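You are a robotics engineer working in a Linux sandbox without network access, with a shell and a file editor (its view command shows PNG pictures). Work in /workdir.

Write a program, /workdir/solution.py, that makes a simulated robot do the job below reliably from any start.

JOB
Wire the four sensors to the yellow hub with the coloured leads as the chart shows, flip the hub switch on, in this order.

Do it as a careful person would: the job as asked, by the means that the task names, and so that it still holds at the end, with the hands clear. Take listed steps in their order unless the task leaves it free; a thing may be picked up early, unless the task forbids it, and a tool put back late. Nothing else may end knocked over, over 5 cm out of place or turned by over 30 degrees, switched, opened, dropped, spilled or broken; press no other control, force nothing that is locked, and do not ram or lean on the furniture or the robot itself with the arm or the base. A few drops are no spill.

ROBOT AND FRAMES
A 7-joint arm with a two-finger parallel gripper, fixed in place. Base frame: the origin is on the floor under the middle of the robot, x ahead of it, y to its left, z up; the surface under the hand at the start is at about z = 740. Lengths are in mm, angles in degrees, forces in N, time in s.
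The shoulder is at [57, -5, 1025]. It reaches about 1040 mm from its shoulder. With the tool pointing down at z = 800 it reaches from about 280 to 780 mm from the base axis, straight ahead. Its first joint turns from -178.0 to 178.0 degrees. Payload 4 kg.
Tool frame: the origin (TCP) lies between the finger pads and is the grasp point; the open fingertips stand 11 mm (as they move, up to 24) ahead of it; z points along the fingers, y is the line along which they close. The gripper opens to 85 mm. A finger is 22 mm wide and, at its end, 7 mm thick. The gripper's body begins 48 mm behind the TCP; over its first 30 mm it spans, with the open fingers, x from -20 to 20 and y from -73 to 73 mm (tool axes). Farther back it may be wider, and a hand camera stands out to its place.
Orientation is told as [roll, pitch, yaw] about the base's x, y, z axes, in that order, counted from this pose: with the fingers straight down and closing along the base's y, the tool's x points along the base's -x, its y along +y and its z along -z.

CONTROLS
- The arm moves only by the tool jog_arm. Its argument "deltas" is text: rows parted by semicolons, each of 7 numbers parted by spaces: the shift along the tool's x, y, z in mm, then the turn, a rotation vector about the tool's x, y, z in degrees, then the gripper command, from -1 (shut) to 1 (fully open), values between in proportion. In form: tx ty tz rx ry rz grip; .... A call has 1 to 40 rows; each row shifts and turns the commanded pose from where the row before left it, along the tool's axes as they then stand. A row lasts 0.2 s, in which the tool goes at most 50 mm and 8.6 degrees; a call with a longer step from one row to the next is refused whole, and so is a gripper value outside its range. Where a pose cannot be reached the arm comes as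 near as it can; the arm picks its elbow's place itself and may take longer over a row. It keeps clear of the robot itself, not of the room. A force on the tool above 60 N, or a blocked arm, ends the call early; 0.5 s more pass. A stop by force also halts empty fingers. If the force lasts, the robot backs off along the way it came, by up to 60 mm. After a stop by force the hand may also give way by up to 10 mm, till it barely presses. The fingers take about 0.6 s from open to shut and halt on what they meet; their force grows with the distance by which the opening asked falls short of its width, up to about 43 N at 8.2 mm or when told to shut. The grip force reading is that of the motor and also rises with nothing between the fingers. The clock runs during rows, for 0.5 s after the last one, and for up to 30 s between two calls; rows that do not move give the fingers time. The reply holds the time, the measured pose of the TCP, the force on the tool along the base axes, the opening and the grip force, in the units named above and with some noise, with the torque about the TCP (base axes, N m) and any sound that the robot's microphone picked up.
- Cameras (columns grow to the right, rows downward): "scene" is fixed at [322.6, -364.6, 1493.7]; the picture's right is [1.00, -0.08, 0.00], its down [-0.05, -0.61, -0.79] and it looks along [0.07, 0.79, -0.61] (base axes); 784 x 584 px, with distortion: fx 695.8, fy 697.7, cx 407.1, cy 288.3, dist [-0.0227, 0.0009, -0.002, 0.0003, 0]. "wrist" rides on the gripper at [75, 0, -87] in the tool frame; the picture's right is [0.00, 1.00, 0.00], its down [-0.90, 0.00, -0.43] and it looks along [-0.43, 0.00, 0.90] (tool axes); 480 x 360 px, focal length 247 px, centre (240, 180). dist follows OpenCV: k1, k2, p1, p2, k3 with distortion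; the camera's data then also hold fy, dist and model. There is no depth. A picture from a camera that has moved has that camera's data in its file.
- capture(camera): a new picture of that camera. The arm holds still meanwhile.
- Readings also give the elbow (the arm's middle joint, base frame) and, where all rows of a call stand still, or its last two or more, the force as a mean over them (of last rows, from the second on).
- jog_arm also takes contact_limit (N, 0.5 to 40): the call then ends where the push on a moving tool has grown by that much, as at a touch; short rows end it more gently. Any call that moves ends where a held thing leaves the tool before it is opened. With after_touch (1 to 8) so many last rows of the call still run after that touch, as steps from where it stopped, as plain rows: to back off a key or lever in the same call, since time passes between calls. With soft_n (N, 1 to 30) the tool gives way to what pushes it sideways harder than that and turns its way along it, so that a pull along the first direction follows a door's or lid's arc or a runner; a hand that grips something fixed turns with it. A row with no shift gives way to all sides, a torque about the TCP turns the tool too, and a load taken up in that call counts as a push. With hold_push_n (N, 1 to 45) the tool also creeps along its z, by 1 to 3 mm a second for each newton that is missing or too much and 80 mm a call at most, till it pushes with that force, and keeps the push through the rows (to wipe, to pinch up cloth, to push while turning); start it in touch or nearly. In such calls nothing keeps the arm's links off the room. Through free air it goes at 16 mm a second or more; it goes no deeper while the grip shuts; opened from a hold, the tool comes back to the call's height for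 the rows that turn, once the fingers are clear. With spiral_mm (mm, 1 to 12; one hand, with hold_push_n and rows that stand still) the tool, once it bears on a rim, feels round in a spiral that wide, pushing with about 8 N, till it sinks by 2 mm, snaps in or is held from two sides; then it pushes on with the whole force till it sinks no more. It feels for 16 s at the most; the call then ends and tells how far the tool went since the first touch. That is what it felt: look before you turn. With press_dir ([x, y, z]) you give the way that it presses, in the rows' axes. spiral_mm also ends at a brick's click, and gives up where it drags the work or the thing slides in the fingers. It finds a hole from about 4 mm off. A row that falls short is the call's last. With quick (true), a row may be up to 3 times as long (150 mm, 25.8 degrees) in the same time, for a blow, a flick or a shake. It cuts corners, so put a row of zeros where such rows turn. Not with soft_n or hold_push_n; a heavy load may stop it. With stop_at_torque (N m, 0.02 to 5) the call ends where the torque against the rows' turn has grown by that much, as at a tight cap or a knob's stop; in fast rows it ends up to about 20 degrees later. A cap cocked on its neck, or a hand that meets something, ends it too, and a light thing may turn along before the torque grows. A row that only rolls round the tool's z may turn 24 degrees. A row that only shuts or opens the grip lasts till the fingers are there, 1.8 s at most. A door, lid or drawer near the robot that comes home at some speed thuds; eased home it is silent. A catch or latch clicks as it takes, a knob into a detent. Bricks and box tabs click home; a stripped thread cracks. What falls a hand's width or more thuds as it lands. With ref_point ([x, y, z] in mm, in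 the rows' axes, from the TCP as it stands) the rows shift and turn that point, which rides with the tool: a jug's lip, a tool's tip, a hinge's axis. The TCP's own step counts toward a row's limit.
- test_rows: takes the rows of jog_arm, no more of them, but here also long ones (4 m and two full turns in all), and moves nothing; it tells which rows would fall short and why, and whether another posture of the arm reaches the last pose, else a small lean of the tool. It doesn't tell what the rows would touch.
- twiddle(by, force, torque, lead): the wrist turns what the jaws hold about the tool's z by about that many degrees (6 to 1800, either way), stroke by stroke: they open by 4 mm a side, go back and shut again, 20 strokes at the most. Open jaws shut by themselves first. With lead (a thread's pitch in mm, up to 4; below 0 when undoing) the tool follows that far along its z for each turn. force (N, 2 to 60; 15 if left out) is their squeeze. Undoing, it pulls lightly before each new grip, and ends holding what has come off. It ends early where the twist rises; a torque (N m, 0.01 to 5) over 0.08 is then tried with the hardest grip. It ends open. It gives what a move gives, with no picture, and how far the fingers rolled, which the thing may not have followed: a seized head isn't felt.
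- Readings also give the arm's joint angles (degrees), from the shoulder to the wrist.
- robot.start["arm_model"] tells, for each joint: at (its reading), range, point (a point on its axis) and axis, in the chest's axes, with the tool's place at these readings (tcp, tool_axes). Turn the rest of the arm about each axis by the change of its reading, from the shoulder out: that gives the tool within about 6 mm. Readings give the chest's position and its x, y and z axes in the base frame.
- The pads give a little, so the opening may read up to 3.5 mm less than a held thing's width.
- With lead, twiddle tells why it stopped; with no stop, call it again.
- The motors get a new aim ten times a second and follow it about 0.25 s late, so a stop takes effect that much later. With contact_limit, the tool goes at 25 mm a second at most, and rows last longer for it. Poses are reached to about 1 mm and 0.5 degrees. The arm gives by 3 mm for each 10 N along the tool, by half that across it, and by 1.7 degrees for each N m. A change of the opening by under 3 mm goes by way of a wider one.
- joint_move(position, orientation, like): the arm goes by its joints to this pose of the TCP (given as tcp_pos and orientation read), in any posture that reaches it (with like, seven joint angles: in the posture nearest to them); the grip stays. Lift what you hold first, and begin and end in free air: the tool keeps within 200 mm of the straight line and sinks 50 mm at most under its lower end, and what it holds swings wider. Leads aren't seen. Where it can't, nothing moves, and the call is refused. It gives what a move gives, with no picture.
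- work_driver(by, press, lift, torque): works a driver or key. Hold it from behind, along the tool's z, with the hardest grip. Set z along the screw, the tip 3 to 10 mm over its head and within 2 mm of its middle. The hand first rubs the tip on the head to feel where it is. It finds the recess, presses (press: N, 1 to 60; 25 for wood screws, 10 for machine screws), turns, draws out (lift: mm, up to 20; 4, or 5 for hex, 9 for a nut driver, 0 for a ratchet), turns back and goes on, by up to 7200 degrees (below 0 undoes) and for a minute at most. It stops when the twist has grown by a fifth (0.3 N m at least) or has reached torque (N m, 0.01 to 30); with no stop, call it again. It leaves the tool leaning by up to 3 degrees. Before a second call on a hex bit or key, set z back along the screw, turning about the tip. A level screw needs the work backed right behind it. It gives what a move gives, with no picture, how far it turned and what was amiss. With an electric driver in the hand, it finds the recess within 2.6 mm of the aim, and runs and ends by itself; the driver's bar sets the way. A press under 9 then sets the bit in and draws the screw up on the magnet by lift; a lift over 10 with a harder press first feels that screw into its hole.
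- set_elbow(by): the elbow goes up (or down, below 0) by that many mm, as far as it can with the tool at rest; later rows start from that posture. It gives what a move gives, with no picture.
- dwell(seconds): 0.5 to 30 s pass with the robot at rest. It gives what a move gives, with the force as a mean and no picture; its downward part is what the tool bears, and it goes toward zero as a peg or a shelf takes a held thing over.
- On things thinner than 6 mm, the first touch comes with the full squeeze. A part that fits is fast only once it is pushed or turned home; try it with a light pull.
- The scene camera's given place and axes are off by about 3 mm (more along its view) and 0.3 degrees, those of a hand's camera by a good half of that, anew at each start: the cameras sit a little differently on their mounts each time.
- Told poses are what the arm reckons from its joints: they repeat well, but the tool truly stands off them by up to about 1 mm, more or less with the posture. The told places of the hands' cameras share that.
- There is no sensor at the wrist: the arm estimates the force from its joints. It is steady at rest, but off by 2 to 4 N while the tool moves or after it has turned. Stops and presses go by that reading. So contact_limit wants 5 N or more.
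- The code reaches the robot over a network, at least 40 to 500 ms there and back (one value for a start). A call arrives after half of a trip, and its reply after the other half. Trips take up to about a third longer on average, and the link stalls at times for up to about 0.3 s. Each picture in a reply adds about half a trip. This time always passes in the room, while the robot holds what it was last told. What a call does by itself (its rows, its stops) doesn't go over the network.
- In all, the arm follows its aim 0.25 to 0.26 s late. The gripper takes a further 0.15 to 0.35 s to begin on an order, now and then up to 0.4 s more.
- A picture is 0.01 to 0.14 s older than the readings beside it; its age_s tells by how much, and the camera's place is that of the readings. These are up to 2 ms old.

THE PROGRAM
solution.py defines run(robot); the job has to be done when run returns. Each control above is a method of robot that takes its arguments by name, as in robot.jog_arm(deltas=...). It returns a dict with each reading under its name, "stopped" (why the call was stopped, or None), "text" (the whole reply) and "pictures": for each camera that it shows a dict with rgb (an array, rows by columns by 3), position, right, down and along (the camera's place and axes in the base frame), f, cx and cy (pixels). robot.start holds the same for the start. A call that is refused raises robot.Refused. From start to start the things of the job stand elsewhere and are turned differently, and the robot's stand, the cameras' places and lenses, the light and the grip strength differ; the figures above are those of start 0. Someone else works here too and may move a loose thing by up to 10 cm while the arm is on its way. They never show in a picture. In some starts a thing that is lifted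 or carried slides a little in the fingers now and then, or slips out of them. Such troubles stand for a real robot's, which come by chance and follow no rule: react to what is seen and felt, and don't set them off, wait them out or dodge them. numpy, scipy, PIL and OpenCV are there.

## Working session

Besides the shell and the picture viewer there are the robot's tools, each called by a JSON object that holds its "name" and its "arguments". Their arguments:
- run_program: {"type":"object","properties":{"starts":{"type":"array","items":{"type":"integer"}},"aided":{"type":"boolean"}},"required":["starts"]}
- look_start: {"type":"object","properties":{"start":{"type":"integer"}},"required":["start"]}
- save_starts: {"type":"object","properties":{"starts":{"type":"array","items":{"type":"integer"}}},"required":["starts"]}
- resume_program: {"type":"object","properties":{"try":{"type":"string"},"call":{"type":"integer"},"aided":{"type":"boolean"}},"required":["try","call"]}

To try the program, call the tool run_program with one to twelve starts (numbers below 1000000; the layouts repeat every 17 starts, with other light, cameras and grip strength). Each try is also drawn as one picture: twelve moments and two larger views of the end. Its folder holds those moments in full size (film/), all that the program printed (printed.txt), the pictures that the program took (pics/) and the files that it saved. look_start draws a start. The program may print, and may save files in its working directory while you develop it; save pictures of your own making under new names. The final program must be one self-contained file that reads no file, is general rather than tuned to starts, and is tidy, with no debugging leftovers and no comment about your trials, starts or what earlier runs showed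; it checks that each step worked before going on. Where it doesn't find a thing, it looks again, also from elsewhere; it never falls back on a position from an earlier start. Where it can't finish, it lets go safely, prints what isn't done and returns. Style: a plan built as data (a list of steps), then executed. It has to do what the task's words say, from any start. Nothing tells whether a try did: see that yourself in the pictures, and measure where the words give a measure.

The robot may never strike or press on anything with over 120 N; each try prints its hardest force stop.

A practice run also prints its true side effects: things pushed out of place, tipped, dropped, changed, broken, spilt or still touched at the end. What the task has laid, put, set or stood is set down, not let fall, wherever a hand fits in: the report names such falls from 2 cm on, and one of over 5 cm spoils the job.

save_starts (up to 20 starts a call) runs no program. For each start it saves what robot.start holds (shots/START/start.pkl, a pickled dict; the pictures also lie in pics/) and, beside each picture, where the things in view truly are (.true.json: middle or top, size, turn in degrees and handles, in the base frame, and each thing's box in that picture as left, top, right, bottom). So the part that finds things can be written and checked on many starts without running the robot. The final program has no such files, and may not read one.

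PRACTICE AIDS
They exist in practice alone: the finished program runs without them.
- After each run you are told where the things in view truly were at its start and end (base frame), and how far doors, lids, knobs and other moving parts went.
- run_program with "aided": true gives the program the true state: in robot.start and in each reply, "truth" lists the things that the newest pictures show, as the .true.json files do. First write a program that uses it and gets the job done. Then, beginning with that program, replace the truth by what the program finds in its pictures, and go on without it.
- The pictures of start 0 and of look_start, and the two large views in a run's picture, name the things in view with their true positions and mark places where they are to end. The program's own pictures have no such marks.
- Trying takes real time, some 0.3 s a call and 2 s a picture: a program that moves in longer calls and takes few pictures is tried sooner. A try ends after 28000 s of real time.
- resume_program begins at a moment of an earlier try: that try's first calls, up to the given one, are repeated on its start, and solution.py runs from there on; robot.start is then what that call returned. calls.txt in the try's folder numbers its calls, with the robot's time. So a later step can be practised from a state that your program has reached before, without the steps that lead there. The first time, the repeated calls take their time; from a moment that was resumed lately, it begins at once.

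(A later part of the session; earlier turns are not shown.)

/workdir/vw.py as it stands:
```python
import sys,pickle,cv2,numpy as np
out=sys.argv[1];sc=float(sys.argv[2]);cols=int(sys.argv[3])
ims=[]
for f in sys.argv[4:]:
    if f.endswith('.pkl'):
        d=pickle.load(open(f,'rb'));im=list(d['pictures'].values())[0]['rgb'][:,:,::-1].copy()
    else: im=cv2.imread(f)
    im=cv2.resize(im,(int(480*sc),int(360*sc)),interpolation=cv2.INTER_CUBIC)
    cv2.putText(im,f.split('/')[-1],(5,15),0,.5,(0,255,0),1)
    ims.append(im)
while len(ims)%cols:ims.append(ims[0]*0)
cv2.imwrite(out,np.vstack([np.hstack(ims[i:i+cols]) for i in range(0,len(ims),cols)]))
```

View /workdir/v/a.png

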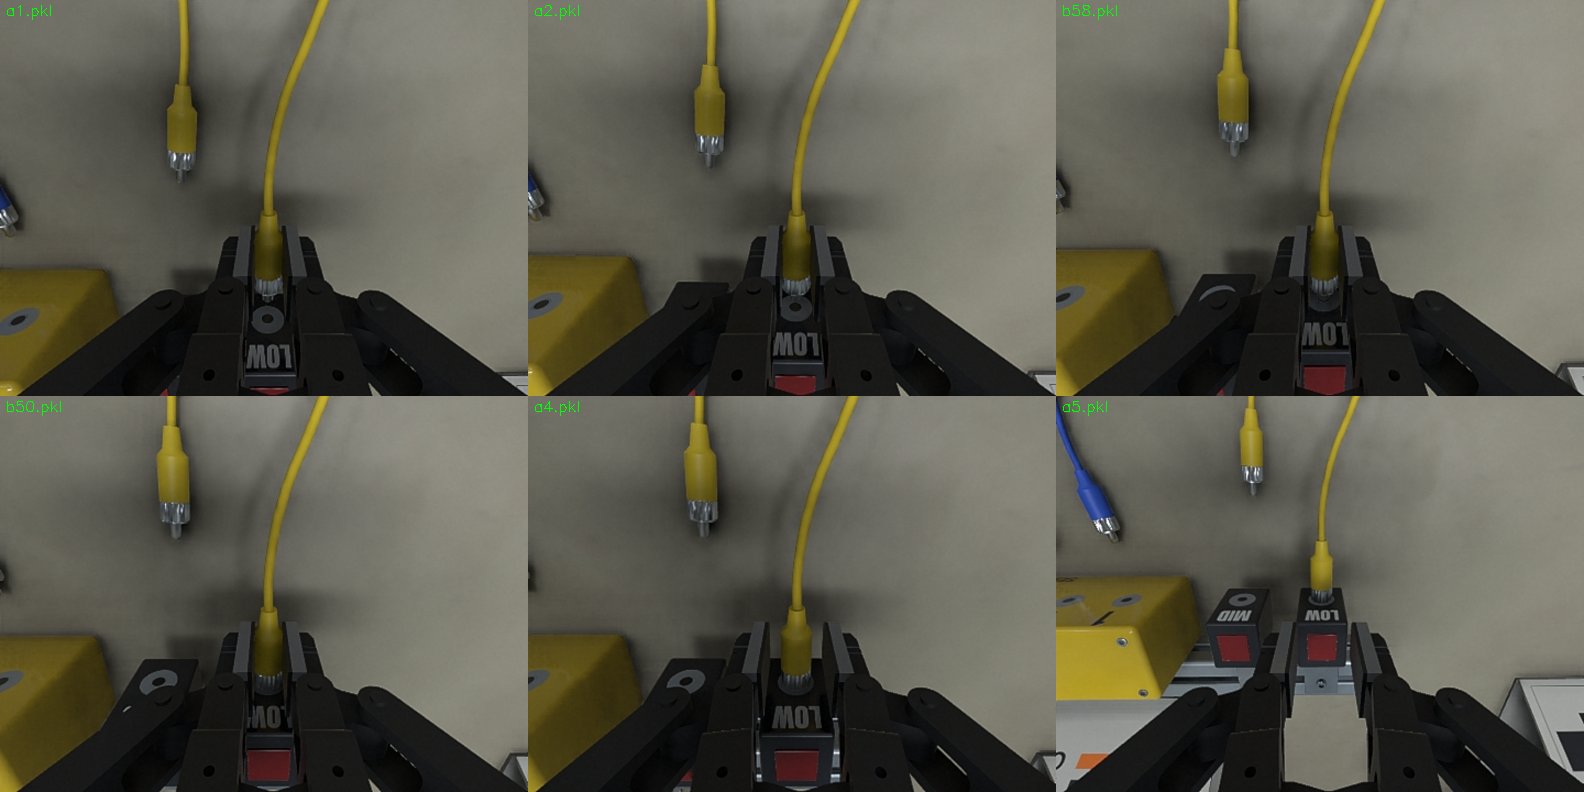

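```bash
cd /workdir; cat > base.py <<'E'
import numpy as np, cv2, pickle, time
from scipy.spatial.transform import Rotation as Rot
from scipy.optimize import least_squares
R0=np.diag([-1.,1.,-1.])
def rot_of(o): return Rot.from_euler('xyz',o,degrees=True).as_matrix()@R0
def ori_of(R): return Rot.from_matrix(R@R0).as_euler('xyz',degrees=True)
def tool(yaw,lean=0.): return Rot.from_euler('yz',[-lean,yaw],degrees=True).as_matrix()@R0
class Arm:
    def __init__(s,robot):
        s.r=robot; s.last=robot.start; s.grip=1.0; s.n=0; s.sync(); s.model=robot.start.get('arm_model')
    def sync(s): s.cp=s.p; s.cR=s.R
    @property
    def p(s): return np.array(s.last['tcp_pos'],float)
    @property
    def q(s): return np.array(s.last['joint angles'],float)
    @property
    def R(s): return rot_of(s.last['orientation'])
    def fk(s,q):
        m=s.model;p=np.array(m['tcp']);R=np.array(m['tool_axes']).T
        for i in range(6,-1,-1):
            ax=np.array(m['axis'][i]);T=Rot.from_rotvec(ax/np.linalg.norm(ax)*(q[i]-m['at'][i]),degrees=True).as_matrix()
            p=T@(p-m['point'][i])+m['point'][i];R=T@R
        C=np.array(s.r.start['chest axes']).T
        return C@p+s.r.start['chest position'],C@R
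    def show(s,tag=''):
        l=s.last
        print(tag,l['t'],'err',np.round(s.p-s.cp,1),np.round(Rot.from_matrix(s.R@s.cR.T).as_rotvec(degrees=True),1),'F',l['contact_force'],'w',l['width'],(l['stopped'] or '')[:30],np.round(s.q).astype(int),l.get('heard',''))
    def jm(s,q):
        p,R=s.fk(q)
        try:
            s.last=s.r.joint_move(position=[float(v) for v in p],orientation=[float(v) for v in ori_of(R)],like=[float(v) for v in q]);s.cp,s.cR=p,R;s.show('jm %s %s'%(np.round(q),np.round(p)));return True
        except s.r.Refused as e: print('refused',np.round(q),e);return False
    def move(s,p=None,R=None,grip=None,step=45,ang=8,extra=0,**kw):
        if R is None:R=s.cR
        if p is None:p=s.cp
        if grip is not None:s.grip=grip
        p0,Rc=s.cp,s.cR
        d=np.array(p,float)-p0; rv=Rot.from_matrix(Rc.T@R).as_rotvec(degrees=True)
        n=int(max(1,np.ceil(np.linalg.norm(d)/step),np.ceil(np.linalg.norm(rv)/ang)))
        rows=[];dR=Rot.from_rotvec(rv/n,degrees=True).as_matrix()
        for i in range(n):
            rows.append(list(Rc.T@d/n)+list(rv/n)+[s.grip]);Rc=Rc@dR
        rows+=[[0]*6+[s.grip]]*extra
        s.last=s.r.jog_arm(deltas=';'.join(' '.join('%.4f'%v for v in r) for r in rows),**kw)
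        s.cp=np.array(p,float);s.cR=R
        s.show('move %s'%np.round(p,1))
        if s.last['stopped']: s.cp=p0+d*np.dot(s.p-p0,d)/max(d@d,1e-9)
    def snap(s,name,cam='wrist'):
        r=s.r.capture(camera=cam)
        d=dict(r); d['last']={k:v for k,v in s.last.items() if k!='pictures'}; d['cmd']=(s.cp,s.cR)
        pickle.dump(d,open(name+'.pkl','wb'))
        return r
    def flip(s,p,R,az):
        like=np.array([az-35,30,-65,90,-150,-85,-35.])
        def res(q):
            P,Q=s.fk(q);return np.r_[P-p,5*Rot.from_matrix(Q@R.T).as_rotvec(degrees=True),0.02*(q-like)]
        qT=least_squares(res,like).x
        if s.jm(qT): return
        q=s.q
        a0=np.degrees(np.arctan2(s.p[1],s.p[0]-60))
        mid=qT.copy();mid[1]=10;mid[3]=105;mid[5]=0;mid[0]=az-50;mid[2]=-55
        way=[q,np.r_[mid[:4],q[4],15,q[6]],np.r_[mid[:4],qT[4],-15,qT[6]],qT]
        def go(a,b,depth=0):
            if s.jm(b):return
            if depth>2: raise Exception('no')
            go(a,(a+b)/2,depth+1);go((a+b)/2,b,depth+1)
        for a,b in zip(way,way[1:]):go(a,b)
E
cat base.py > solution.py; cat >> solution.py <<'E'
def run(robot):
    a=Arm(robot)
    T=robot.start['truth']
    sw=np.array([t for t in T if t['name']=='hub switch'][0]['pivot'])
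    yaw=45 if sw[1]>200 else 0
    f=np.array([np.cos(np.radians(yaw)),np.sin(np.radians(yaw)),0]);l=np.array([-f[1],f[0],0]);z=np.array([0,0,1.])
    p=sw-180*f+240*z
    a.flip(p,tool(yaw),np.degrees(np.arctan2(p[1],p[0]-60)))
    a.move(sw-180*f+200*z,tool(yaw),extra=2); a.snap('o0')
    a.move(sw-130*f+120*z,tool(yaw,25),extra=2); a.snap('r0')
    a.move(sw-130*f+60*z+150*l,tool(yaw,25),extra=2); a.snap('r1')
    a.move(sw-130*f+60*z-150*l,tool(yaw,25),extra=2); a.snap('r2')
    i=0
    for t in sorted([t for t in T if 'plug' in t['name']],key=lambda t:np.dot(t['centre'],l)):
        c=np.array(t['centre']);y=t['yaw']+90
        a.move(c+110*z,tool(y,5),extra=2);a.snap('p%d'%i);i+=1
    for s in (235,-235):
        a.move(sw-48*f+s*l+40*z,tool(yaw,0),extra=2)
    a.move(sw-48*f+70*z,tool(yaw,0),extra=2)
    a.move(sw+60*z,tool(yaw+45,0),extra=2)
    a.move(sw+60*z,tool(yaw-45,0),extra=2)
E
```

```text
(no output)
```

{"name": "run_program", "arguments": {"starts": [9], "aided": true}}

```text
start 9: the program ran to its end; ended at 47 s after 30 calls; force stops 0; side effects: none; picture: runs/004_start9/film.png
truly, at the start (base frame, mm): yellow lead middle [155.0, 450.0, 743.0]; yellow plug middle [246.0, 543.0, 747.0], turned -56.0 degrees; yellow plug middle [277.0, 499.0, 747.0], turned -57.0 degrees; black lead middle [420.0, 347.0, 743.0]; black plug middle [466.0, 469.0, 747.0], turned -32.0 degrees; black plug middle [511.0, 440.0, 747.0], turned -32.0 degrees; orange lead middle [459.0, 204.0, 743.0]; orange plug middle [523.0, 318.0, 747.0], turned -41.0 degrees; orange plug middle [564.0, 282.0, 747.0], turned -41.0 degrees; blue lead middle [273.0, 475.0, 743.0]; blue plug middle [373.0, 559.0, 747.0], turned -62.0 degrees; blue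 plug middle [399.0, 511.0, 747.0], turned -62.0 degrees; hub switch middle [525.0, 525.0, 831.0], turned to 0.0 degrees (shut 0.0, open 90.0)
truly, at the end (base frame, mm): yellow lead middle [155.0, 450.0, 743.0]; yellow plug middle [246.0, 543.0, 747.0], turned -56.0 degrees; yellow plug middle [277.0, 499.0, 747.0], turned -57.0 degrees; black lead middle [420.0, 347.0, 743.0]; black plug middle [466.0, 469.0, 747.0], turned -32.0 degrees; black plug middle [511.0, 440.0, 747.0], turned -32.0 degrees; orange lead middle [459.0, 204.0, 743.0]; orange plug middle [523.0, 318.0, 747.0], turned -41.0 degrees; orange plug middle [564.0, 282.0, 747.0], turned -41.0 degrees; blue lead middle [273.0, 475.0, 743.0]; blue plug middle [373.0, 559.0, 747.0], turned -62.0 degrees; blue plug middle [399.0, 511.0, 747.0], turned -62.0 degrees; hub switch middle [525.0, 525.0, 831.0], turned to 0.0 degrees (shut 0.0, open 90.0); wiring chart middle [665.0, 665.0, 873.0], turned -44.0 degrees; insulating tape middle [460.0, 926.0, 749.0], turned -45.0 degrees
truly, parts that move: hub switch turns from 0 (shut) to 90 (open) degrees: 0 at the start, 0 to 0 on the way, 0 at the end
jm [  23.   41.  -60.   63. -145.  -93.  -28.] [ 398.  398. 1060.] 13.7 err [ 0.4  0.1 -0.3] [ 0.1 -0.2  0.3] F [-1.8, -2.0, 2.2] w 85.2  [  23   40  -59   63 -146  -93  -28] 
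move [ 397.7  397.7 1020. ] 14.9 err [-0.2 -0.4 -0.1] [-0.1  0.  -0.1] F [-1.4, -2.2, 0.9] w 85.2  [  22   42  -59   69 -145  -87  -30] 
move [433.1 433.1 940. ] 16.7 err [-0.3  0.3  0.5] [-0.1 -0.1 -0. ] F [-3.3, 0.3, 2.9] w 85.2  [  16   38  -55   98 -125  -44  -50] 
move [327.  539.1 880. ] 18.6 err [-0.1  0.3  0. ] [-0.1 -0.1 -0. ] F [-2.7, -1.8, 2.6] w 85.2  [  42   44  -44   95 -115  -45  -73] 
move [539.1 327.  880. ] 21.1 err [ 0.1 -0.2 -0.4] [0. 0. 0.] F [-2.2, 0.1, 2.3] w 85.2  [  -1   45  -53  100 -121  -35  -36] 
move [564. 282. 857.] 22.8 err [ 0.4 -0.2 -0.6] [-0.1 -0.  -0. ] F [-2.3, 0.1, 2.3] w 85.2  [   1   56  -56   78 -132  -66  -12] 
move [523. 318. 857.] 24.3 err [-0.1 -0.5  0.3] [-0.1 -0.1 -0. ] F [-0.8, -0.5, 1.6] w 85.2  [   6   54  -56   82 -132  -64  -19] 
move [511. 440. 857.] 25.9 err [0.2 0.1 0.3] [-0.1 -0.2  0.2] F [-2.1, -2.4, 1.9] w 85.2  [  22   61  -55   64 -131  -71  -14] 
move [466. 469. 857.] 27.4 err [0.  0.1 0.4] [-0.1 -0.2  0.2] F [-2.4, 0.7, 1.4] w 85.2  [  26   59  -55   67 -131  -70  -20] 
move [399. 511. 857.] 29.3 err [-0.1  0.1  0.8] [-0.  -0.1  0.3] F [-0.4, -1.0, 0.7] w 85.2  [  37   56  -47   69 -135  -68  -56] 
move [373. 559. 857.] 30.8 err [-0.2  0.   0.2] [-0.   0.1 -0.1] F [-1.6, -0.7, 2.2] w 85.2  [  44   59  -46   60 -136  -72  -58] 
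move [277. 499. 857.] 32.5 err [ 0.1 -0.3  0.5] [ 0.2 -0.1  0. ] F [-0.9, -1.0, 2.6] w 85.2  [  42   49  -49   86 -135  -61  -68] 
move [246. 543. 857.] 34.0 err [ 0.2 -0.2  0. ] [ 0.2  0.1 -0.2] F [-2.3, -1.9, 1.6] w 85.2  [  48   53  -49   78 -134  -65  -70] 
move [324.9 657.2 860. ] 36.2 err [-0.2  0.3 -0.3] [-0.1 -0.1 -0. ] F [-1.9, -1.7, 2.4] w 85.2  [  62   74  -49   19 -133  -93  -32] 
move [657.2 324.9 860. ] 39.4 err [-0.2  0.   0. ] [-0.   0.1  0.1] F [-1.2, -1.4, 2.9] w 85.2  [  16   69  -53   37 -132  -87    0] 
move [491.1 491.1 890. ] 41.5 err [-0.7  0.6  0.4] [0.1 0.1 0.1] F [-0.9, -0.8, 2.6] w 85.2  [  33   64  -54   45 -134  -86  -23] 
move [525. 525. 880.] 43.7 err [-0.2  0.5 -0.1] [ 0.1 -0.   0. ] F [-2.9, -1.7, 1.6] w 85.2  [  41   72  -57   22 -127  -95   31] 
move [525. 525. 880.] 47.1 err [-0.4  0.7 -0.3] [-0.   0.2  0.1] F [-1.3, -1.1, 2.1] w 85.2  [  41   72  -52   21 -132  -94  -58]
```

View /workdir/runs/004_start9/film.png

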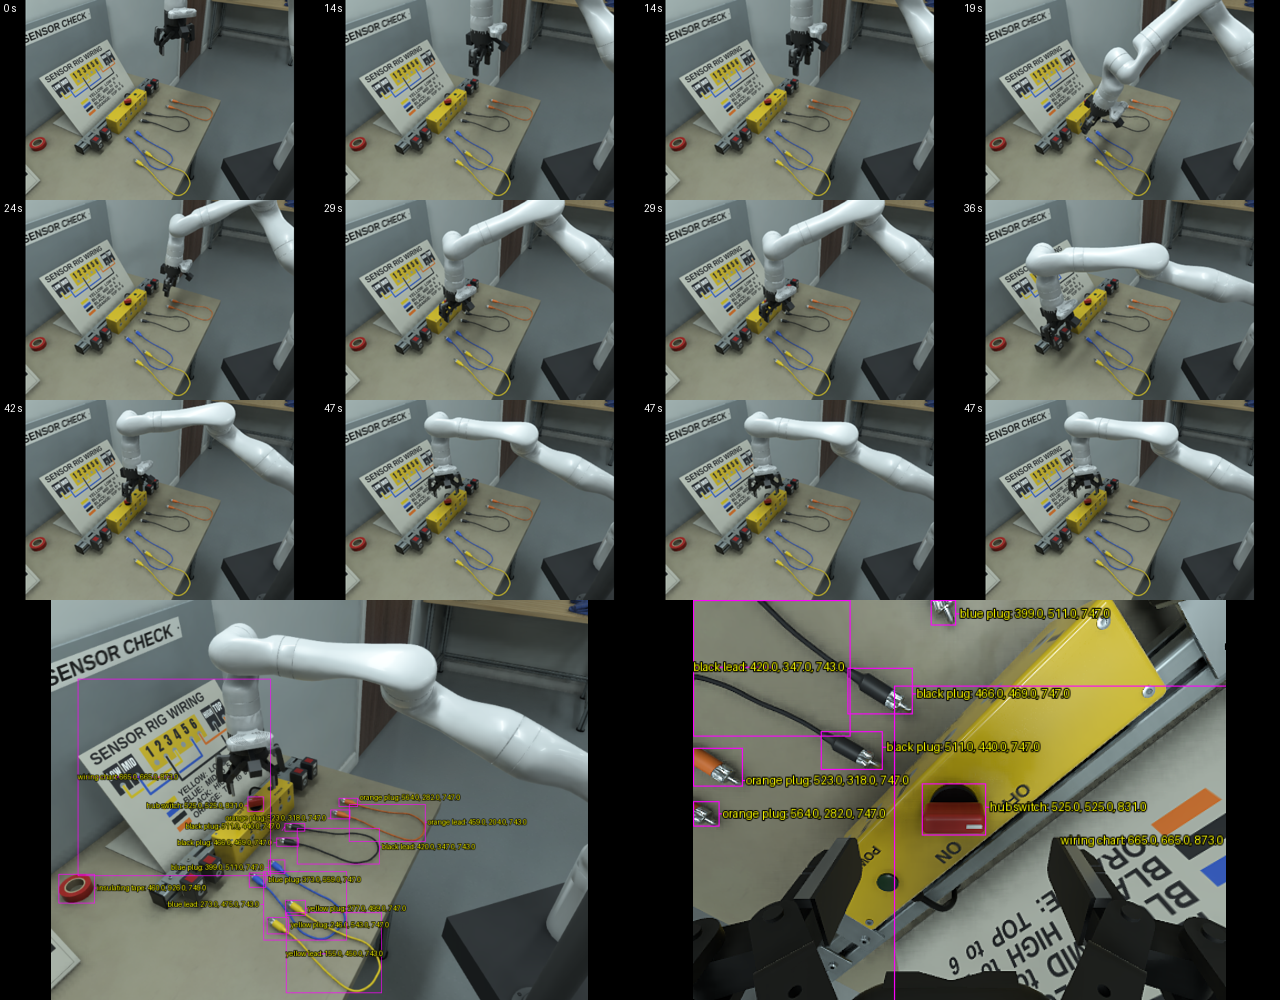

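```bash
cd /workdir; python3 - <<'E'
s=open('solution.py').read()
s=s.replace("s.show('move %s'%np.round(p,1))","s.log.append((np.round(s.p-s.cp,1).tolist(),s.q.tolist()));pickle.dump(s.log,open('log.pkl','wb'))").replace("s.n=0;","s.n=0;s.log=[];")
open('solution.py','w').write(s)
E
```

```text
(no output)
```

{"name": "run_program", "arguments": {"starts": [1,2,3,5,8,13,14,15], "aided": true}}

```text
start 1: the program ran to its end; ended at 56 s after 30 calls; force stops 0; side effects: none; picture: runs/005_start1/film.png
truly, at the start (base frame, mm): yellow lead middle [131.0, 556.0, 743.0]; yellow plug middle [238.0, 632.0, 747.0], turned -66.0 degrees; yellow plug middle [260.0, 582.0, 747.0], turned -66.0 degrees; black lead middle [302.0, 220.0, 743.0]; black plug middle [353.0, 324.0, 747.0], turned -45.0 degrees; black plug middle [424.0, 302.0, 747.0], turned -50.0 degrees; orange lead middle [493.0, 93.0, 743.0]; orange plug middle [510.0, 222.0, 747.0], turned -19.0 degrees; orange plug middle [561.0, 205.0, 747.0], turned -19.0 degrees; blue lead middle [266.0, 351.0, 743.0]; blue plug middle [328.0, 460.0, 747.0], turned -38.0 degrees; blue plug middle [372.0, 434.0, 747.0], turned -44.0 degrees; hub switch middle [454.0, 454.0, 831.0], turned to 0.0 degrees (shut 0.0, open 90.0)
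truly, at the end (base frame, mm): yellow lead middle [131.0, 556.0, 743.0]; yellow plug middle [238.0, 632.0, 747.0], turned -66.0 degrees; yellow plug middle [260.0, 582.0, 747.0], turned -66.0 degrees; black lead middle [302.0, 220.0, 743.0]; black plug middle [353.0, 324.0, 747.0], turned -45.0 degrees; black plug middle [424.0, 302.0, 747.0], turned -50.0 degrees; orange lead middle [493.0, 93.0, 743.0]; orange plug middle [510.0, 222.0, 747.0], turned -19.0 degrees; orange plug middle [561.0, 205.0, 747.0], turned -19.0 degrees; blue lead middle [266.0, 351.0, 743.0]; blue plug middle [328.0, 460.0, 747.0], turned -38.0 degrees; blue plug middle [372.0, 434.0, 747.0], turned -44.0 degrees; hub switch middle [454.0, 454.0, 831.0], turned to 0.0 degrees (shut 0.0, open 90.0); wiring chart middle [578.0, 622.0, 873.0], turned -48.0 degrees; insulating tape middle [389.0, 856.0, 749.0], turned -45.0 degrees
truly, parts that move: hub switch turns from 0 (shut) to 90 (open) degrees: 0 at the start, 0 to 0 on the way, 0 at the end
jm [   9.   29.  -67.   84. -153.  -85.  -31.] [ 327.  327. 1060.] 17.9 err [ 0.5 -0.6 -0.3] [-0.  -0.3 -0.3] F [-0.5, -1.3, -0.7] w 85.2  [   9   28  -66   84 -154  -84  -31]

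start 2: the program ran to its end; ended at 62 s after 30 calls; force stops 0; side effects: none; picture: runs/005_start2/film.png
truly, at the start (base frame, mm): yellow lead middle [131.0, 532.0, 743.0]; yellow plug middle [243.0, 599.0, 747.0], turned -71.0 degrees; yellow plug middle [261.0, 548.0, 747.0], turned -71.0 degrees; black lead middle [361.0, 262.0, 744.0]; black plug middle [411.0, 383.0, 747.0], turned -36.0 degrees; black plug middle [455.0, 351.0, 747.0], turned -36.0 degrees; orange lead middle [334.0, 127.0, 743.0]; orange plug middle [390.0, 245.0, 747.0], turned -37.0 degrees; orange plug middle [433.0, 213.0, 747.0], turned -37.0 degrees; blue lead middle [257.0, 355.0, 743.0]; blue plug middle [280.0, 483.0, 747.0], turned -22.0 degrees; blue plug middle [330.0, 463.0, 747.0], turned -22.0 degrees; hub switch middle [419.0, 489.0, 831.0], turned to 0.0 degrees (shut 0.0, open 90.0)
truly, at the end (base frame, mm): yellow lead middle [131.0, 532.0, 743.0]; yellow plug middle [243.0, 599.0, 747.0], turned -71.0 degrees; yellow plug middle [261.0, 548.0, 747.0], turned -71.0 degrees; black lead middle [361.0, 262.0, 744.0]; black plug middle [411.0, 383.0, 747.0], turned -36.0 degrees; black plug middle [455.0, 351.0, 747.0], turned -36.0 degrees; orange lead middle [334.0, 127.0, 743.0]; orange plug middle [390.0, 245.0, 747.0], turned -37.0 degrees; orange plug middle [433.0, 213.0, 747.0], turned -37.0 degrees; blue lead middle [257.0, 355.0, 743.0]; blue plug middle [280.0, 483.0, 747.0], turned -22.0 degrees; blue plug middle [330.0, 463.0, 747.0], turned -22.0 degrees; hub switch middle [419.0, 489.0, 831.0], turned to 0.0 degrees (shut 0.0, open 90.0); wiring chart middle [629.0, 591.0, 873.0], turned -45.0 degrees; insulating tape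 middle [354.0, 891.0, 749.0], turned -45.0 degrees
truly, parts that move: hub switch turns from 0 (shut) to 90 (open) degrees: 0 at the start, 0 to 0 on the way, 0 at the end
jm [  17.   29.  -65.   83. -154.  -85.  -37.] [ 292.  362. 1060.] 13.9 err [-0.2  0.4 -0.5] [ 0.  -0.1  0.2] F [2.2, -0.1, -2.6] w 85.2  [  18   28  -63   83 -155  -84  -36]

start 3: the program ran to its end; ended at 47 s after 30 calls; force stops 0; side effects: none; picture: runs/005_start3/film.png
truly, at the start (base frame, mm): yellow lead middle [130.0, 324.0, 743.0]; yellow plug middle [227.0, 412.0, 747.0], turned -59.0 degrees; yellow plug middle [253.0, 366.0, 747.0], turned -63.0 degrees; black lead middle [319.0, 295.0, 743.0]; black plug middle [438.0, 345.0, 747.0], turned -80.0 degrees; black plug middle [452.0, 291.0, 747.0], turned -80.0 degrees; orange lead middle [451.0, 71.0, 743.0]; orange plug middle [526.0, 178.0, 747.0], turned -47.0 degrees; orange plug middle [563.0, 139.0, 747.0], turned -47.0 degrees; blue lead middle [244.0, 351.0, 744.0]; blue plug middle [339.0, 475.0, 747.0], turned -46.0 degrees; blue plug middle [339.0, 392.0, 747.0], turned -41.0 degrees; hub switch middle [489.0, 419.0, 831.0], turned to 0.0 degrees (shut 0.0, open 90.0)
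truly, at the end (base frame, mm): yellow lead middle [130.0, 324.0, 743.0]; yellow plug middle [227.0, 412.0, 747.0], turned -59.0 degrees; yellow plug middle [253.0, 366.0, 747.0], turned -63.0 degrees; black lead middle [319.0, 295.0, 743.0]; black plug middle [438.0, 345.0, 747.0], turned -80.0 degrees; black plug middle [452.0, 291.0, 747.0], turned -80.0 degrees; orange lead middle [451.0, 71.0, 743.0]; orange plug middle [526.0, 178.0, 747.0], turned -47.0 degrees; orange plug middle [563.0, 139.0, 747.0], turned -47.0 degrees; blue lead middle [244.0, 351.0, 744.0]; blue plug middle [339.0, 475.0, 747.0], turned -46.0 degrees; blue plug middle [339.0, 392.0, 747.0], turned -41.0 degrees; hub switch middle [489.0, 419.0, 831.0], turned to 0.0 degrees (shut 0.0, open 90.0); wiring chart middle [604.0, 591.0, 873.0], turned -47.0 degrees; insulating tape middle [424.0, 820.0, 749.0], turned -45.0 degrees
truly, parts that move: hub switch turns from 0 (shut) to 90 (open) degrees: 0 at the start, 0 to 0 on the way, 0 at the end
jm [   1.   30.  -70.   84. -152.  -85.  -26.] [ 362.  292. 1060.] 12.8 err [-0.   0.1 -0.2] [-0.1 -0.   0.2] F [-1.1, -0.6, 0.4] w 85.3  [   2   29  -69   84 -153  -85  -25]

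start 5: the program ran to its end; ended at 52 s after 30 calls; force stops 0; side effects: none; picture: runs/005_start5/film.png
truly, at the start (base frame, mm): yellow lead middle [301.0, 48.0, 744.0]; yellow plug middle [400.0, 134.0, 747.0], turned -61.0 degrees; yellow plug middle [426.0, 86.0, 747.0], turned -62.0 degrees; black lead middle [342.0, -169.0, 743.0]; black plug middle [467.0, -132.0, 747.0], turned -86.0 degrees; black plug middle [471.0, -186.0, 747.0], turned -86.0 degrees; orange lead middle [415.0, -298.0, 743.0]; orange plug middle [541.0, -262.0, 747.0], turned -86.0 degrees; orange plug middle [545.0, -316.0, 747.0], turned -86.0 degrees; blue lead middle [391.0, 21.0, 743.0]; blue plug middle [519.0, 45.0, 747.0], turned -91.0 degrees; blue plug middle [518.0, -9.0, 747.0], turned -91.0 degrees; hub switch middle [592.0, -50.0, 831.0], turned to 0.0 degrees (shut 0.0, open 90.0)
truly, at the end (base frame, mm): yellow lead middle [301.0, 48.0, 744.0]; yellow plug middle [400.0, 134.0, 747.0], turned -61.0 degrees; yellow plug middle [426.0, 86.0, 747.0], turned -62.0 degrees; black lead middle [342.0, -169.0, 743.0]; black plug middle [467.0, -132.0, 747.0], turned -86.0 degrees; black plug middle [471.0, -186.0, 747.0], turned -86.0 degrees; orange lead middle [415.0, -298.0, 743.0]; orange plug middle [541.0, -262.0, 747.0], turned -86.0 degrees; orange plug middle [545.0, -316.0, 747.0], turned -86.0 degrees; blue lead middle [391.0, 21.0, 743.0]; blue plug middle [519.0, 45.0, 747.0], turned -91.0 degrees; blue plug middle [518.0, -9.0, 747.0], turned -91.0 degrees; hub switch middle [592.0, -50.0, 831.0], turned to 0.0 degrees (shut 0.0, open 90.0); wiring chart middle [800.0, -108.0, 873.0], turned -93.0 degrees; insulating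 tape middle [830.0, 280.0, 749.0], turned -90.0 degrees
truly, parts that move: hub switch turns from 0 (shut) to 90 (open) degrees: 0 at the start, 0 to 0 on the way, 0 at the end
jm [ -66.   25.  -83.   95. -155.  -82.  -20.] [ 412.  -50. 1060.] 14.5 err [-0.   0.3  0.3] [-0.2 -0.1  0. ] F [0.2, -0.4, -1.2] w 85.2  [ -65   24  -82   95 -156  -82  -19]

start 8: the program ran to its end; ended at 62 s after 30 calls; force stops 0; side effects: none; picture: runs/005_start8/film.png
truly, at the start (base frame, mm): yellow lead middle [167.0, 503.0, 743.0]; yellow plug middle [267.0, 588.0, 747.0], turned -62.0 degrees; yellow plug middle [293.0, 540.0, 747.0], turned -62.0 degrees; black lead middle [354.0, 211.0, 743.0]; black plug middle [421.0, 323.0, 747.0], turned -43.0 degrees; black plug middle [460.0, 287.0, 747.0], turned -43.0 degrees; orange lead middle [475.0, 117.0, 743.0]; orange plug middle [493.0, 246.0, 747.0], turned -20.0 degrees; orange plug middle [544.0, 228.0, 747.0], turned -20.0 degrees; blue lead middle [210.0, 380.0, 743.0]; blue plug middle [324.0, 444.0, 747.0], turned -72.0 degrees; blue plug middle [340.0, 393.0, 747.0], turned -72.0 degrees; hub switch middle [489.0, 419.0, 831.0], turned to 0.0 degrees (shut 0.0, open 90.0)
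truly, at the end (base frame, mm): yellow lead middle [167.0, 503.0, 743.0]; yellow plug middle [267.0, 588.0, 747.0], turned -62.0 degrees; yellow plug middle [293.0, 540.0, 747.0], turned -62.0 degrees; black lead middle [354.0, 211.0, 743.0]; black plug middle [421.0, 323.0, 747.0], turned -43.0 degrees; black plug middle [460.0, 287.0, 747.0], turned -43.0 degrees; orange lead middle [475.0, 117.0, 743.0]; orange plug middle [493.0, 246.0, 747.0], turned -20.0 degrees; orange plug middle [544.0, 228.0, 747.0], turned -20.0 degrees; blue lead middle [210.0, 380.0, 743.0]; blue plug middle [324.0, 444.0, 747.0], turned -72.0 degrees; blue plug middle [340.0, 393.0, 747.0], turned -72.0 degrees; hub switch middle [489.0, 419.0, 831.0], turned to 0.0 degrees (shut 0.0, open 90.0); wiring chart middle [626.0, 583.0, 873.0], turned -44.0 degrees; insulating tape middle [424.0, 820.0, 749.0], turned -45.0 degrees
truly, parts that move: hub switch turns from 0 (shut) to 90 (open) degrees: 0 at the start, 0 to 0 on the way, 0 at the end
jm [   1.   30.  -70.   84. -152.  -85.  -26.] [ 362.  292. 1060.] 16.0 err [-0.2  0.5 -0.2] [-0.3 -0.1  0.1] F [2.6, -1.1, -2.9] w 85.2  [   2   30  -69   84 -152  -85  -26]

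start 13: the program ran to its end; ended at 47 s after 30 calls; force stops 0; side effects: none; picture: runs/005_start13/film.png
truly, at the start (base frame, mm): yellow lead middle [209.0, 326.0, 743.0]; yellow plug middle [239.0, 454.0, 747.0], turned -25.0 degrees; yellow plug middle [288.0, 431.0, 747.0], turned -25.0 degrees; black lead middle [415.0, 126.0, 744.0]; black plug middle [422.0, 257.0, 747.0], turned -15.0 degrees; black plug middle [474.0, 243.0, 747.0], turned -15.0 degrees; orange lead middle [516.0, 25.0, 743.0]; orange plug middle [551.0, 151.0, 747.0], turned -27.0 degrees; orange plug middle [599.0, 127.0, 747.0], turned -27.0 degrees; blue lead middle [386.0, 218.0, 743.0]; blue plug middle [419.0, 345.0, 747.0], turned -26.0 degrees; blue plug middle [467.0, 321.0, 747.0], turned -26.0 degrees; hub switch middle [525.0, 383.0, 831.0], turned to 0.0 degrees (shut 0.0, open 90.0)
truly, at the end (base frame, mm): yellow lead middle [209.0, 326.0, 743.0]; yellow plug middle [239.0, 454.0, 747.0], turned -25.0 degrees; yellow plug middle [288.0, 431.0, 747.0], turned -25.0 degrees; black lead middle [415.0, 126.0, 744.0]; black plug middle [422.0, 257.0, 747.0], turned -15.0 degrees; black plug middle [474.0, 243.0, 747.0], turned -15.0 degrees; orange lead middle [516.0, 25.0, 743.0]; orange plug middle [551.0, 151.0, 747.0], turned -27.0 degrees; orange plug middle [599.0, 127.0, 747.0], turned -27.0 degrees; blue lead middle [386.0, 218.0, 743.0]; blue plug middle [419.0, 345.0, 747.0], turned -26.0 degrees; blue plug middle [467.0, 321.0, 747.0], turned -26.0 degrees; hub switch middle [525.0, 383.0, 831.0], turned to 0.0 degrees (shut 0.0, open 90.0); wiring chart middle [706.0, 491.0, 873.0], turned -47.0 degrees; insulating tape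 middle [460.0, 785.0, 749.0], turned -45.0 degrees
truly, parts that move: hub switch turns from 0 (shut) to 90 (open) degrees: 0 at the start, 0 to 0 on the way, 0 at the end
jm [  -6.   31.  -71.   84. -151.  -86.  -20.] [ 398.  256. 1060.] 13.6 err [-0.1 -0.4  0. ] [0.1 0.1 0.1] F [0.4, 1.3, 1.7] w 85.2  [  -6   31  -71   84 -151  -86  -19]

start 14: the program ran to its end; ended at 56 s after 30 calls; force stops 0; side effects: none; picture: runs/005_start14/film.png
truly, at the start (base frame, mm): yellow lead middle [158.0, 466.0, 743.0]; yellow plug middle [261.0, 546.0, 747.0], turned -64.0 degrees; yellow plug middle [285.0, 497.0, 747.0], turned -64.0 degrees; black lead middle [313.0, 282.0, 743.0]; black plug middle [408.0, 372.0, 747.0], turned -58.0 degrees; black plug middle [436.0, 326.0, 747.0], turned -58.0 degrees; orange lead middle [397.0, 151.0, 743.0]; orange plug middle [450.0, 271.0, 747.0], turned -36.0 degrees; orange plug middle [494.0, 239.0, 747.0], turned -36.0 degrees; blue lead middle [356.0, 344.0, 748.0]; blue plug middle [371.0, 473.0, 747.0], turned -17.0 degrees; blue plug middle [422.0, 457.0, 747.0], turned -17.0 degrees; hub switch middle [489.0, 489.0, 831.0], turned to 0.0 degrees (shut 0.0, open 90.0)
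truly, at the end (base frame, mm): yellow lead middle [158.0, 466.0, 743.0]; yellow plug middle [261.0, 546.0, 747.0], turned -64.0 degrees; yellow plug middle [285.0, 497.0, 747.0], turned -64.0 degrees; black lead middle [313.0, 282.0, 743.0]; black plug middle [408.0, 372.0, 747.0], turned -58.0 degrees; black plug middle [436.0, 326.0, 747.0], turned -58.0 degrees; orange lead middle [397.0, 151.0, 743.0]; orange plug middle [450.0, 271.0, 747.0], turned -36.0 degrees; orange plug middle [494.0, 239.0, 747.0], turned -36.0 degrees; blue lead middle [356.0, 344.0, 748.0]; blue plug middle [371.0, 473.0, 747.0], turned -17.0 degrees; blue plug middle [422.0, 457.0, 747.0], turned -17.0 degrees; hub switch middle [489.0, 489.0, 831.0], turned to 0.0 degrees (shut 0.0, open 90.0); wiring chart middle [656.0, 618.0, 873.0], turned -48.0 degrees; insulating tape middle [424.0, 891.0, 749.0], turned -45.0 degrees
truly, parts that move: hub switch turns from 0 (shut) to 90 (open) degrees: 0 at the start, 0 to 0 on the way, 0 at the end
jm [  16.   35.  -64.   74. -149.  -89.  -31.] [ 362.  362. 1060.] 16.2 err [-0.4 -0.4  0. ] [-0.2 -0.2  0.1] F [-3.1, 1.7, -0.3] w 85.1  [  17   34  -62   75 -150  -88  -30]

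start 15: the program ran to its end; ended at 53 s after 30 calls; force stops 0; side effects: none; picture: runs/005_start15/film.png
truly, at the start (base frame, mm): yellow lead middle [215.0, 366.0, 744.0]; yellow plug middle [304.0, 464.0, 747.0], turned -54.0 degrees; yellow plug middle [331.0, 422.0, 747.0], turned -49.0 degrees; black lead middle [381.0, 247.0, 743.0]; black plug middle [490.0, 318.0, 747.0], turned -69.0 degrees; black plug middle [510.0, 267.0, 747.0], turned -69.0 degrees; orange lead middle [549.0, 162.0, 743.0]; orange plug middle [649.0, 247.0, 747.0], turned -62.0 degrees; orange plug middle [674.0, 199.0, 747.0], turned -62.0 degrees; blue lead middle [274.0, 410.0, 743.0]; blue plug middle [397.0, 452.0, 747.0], turned -82.0 degrees; blue plug middle [405.0, 398.0, 747.0], turned -82.0 degrees; hub switch middle [560.0, 419.0, 831.0], turned to 0.0 degrees (shut 0.0, open 90.0)
truly, at the end (base frame, mm): yellow lead middle [215.0, 366.0, 744.0]; yellow plug middle [304.0, 464.0, 747.0], turned -54.0 degrees; yellow plug middle [331.0, 422.0, 747.0], turned -49.0 degrees; black lead middle [381.0, 247.0, 743.0]; black plug middle [490.0, 318.0, 747.0], turned -69.0 degrees; black plug middle [510.0, 267.0, 747.0], turned -69.0 degrees; orange lead middle [549.0, 162.0, 743.0]; orange plug middle [649.0, 247.0, 747.0], turned -62.0 degrees; orange plug middle [674.0, 199.0, 747.0], turned -62.0 degrees; blue lead middle [274.0, 410.0, 743.0]; blue plug middle [397.0, 452.0, 747.0], turned -82.0 degrees; blue plug middle [405.0, 398.0, 747.0], turned -82.0 degrees; hub switch middle [560.0, 419.0, 831.0], turned to 0.0 degrees (shut 0.0, open 90.0); wiring chart middle [744.0, 528.0, 873.0], turned -50.0 degrees
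truly, parts that move: hub switch turns from 0 (shut) to 90 (open) degrees: 0 at the start, 0 to 0 on the way, 0 at the end
jm [   3.   36.  -67.   74. -147.  -90.  -20.] [ 433.  292. 1060.] 15.5 err [ 0.8 -0.2  0.5] [ 0.1  0.1 -0.1] F [0.3, -0.4, -0.2] w 85.3  [   3   36  -66   74 -148  -90  -20]
```

```bash
cd /workdir; R=runs/005_start; python3 vw.py v/a.png 1.1 3 runs/004_start9/o0.pkl ${R}2/o0.pkl ${R}3/o0.pkl ${R}5/o0.pkl ${R}13/o0.pkl ${R}14/o0.pkl ${R}15/o0.pkl ${R}1/r0.pkl ${R}8/r1.pkl;  python3 vw.py v/b.png 1.1 3 runs/004_start9/p6.pkl ${R}2/p2.pkl ${R}3/p5.pkl ${R}5/p1.pkl ${R}13/p3.pkl ${R}14/p3.pkl ${R}15/p6.pkl ${R}15/p5.pkl ${R}5/p6.pkl
```

```text
(no output)
```

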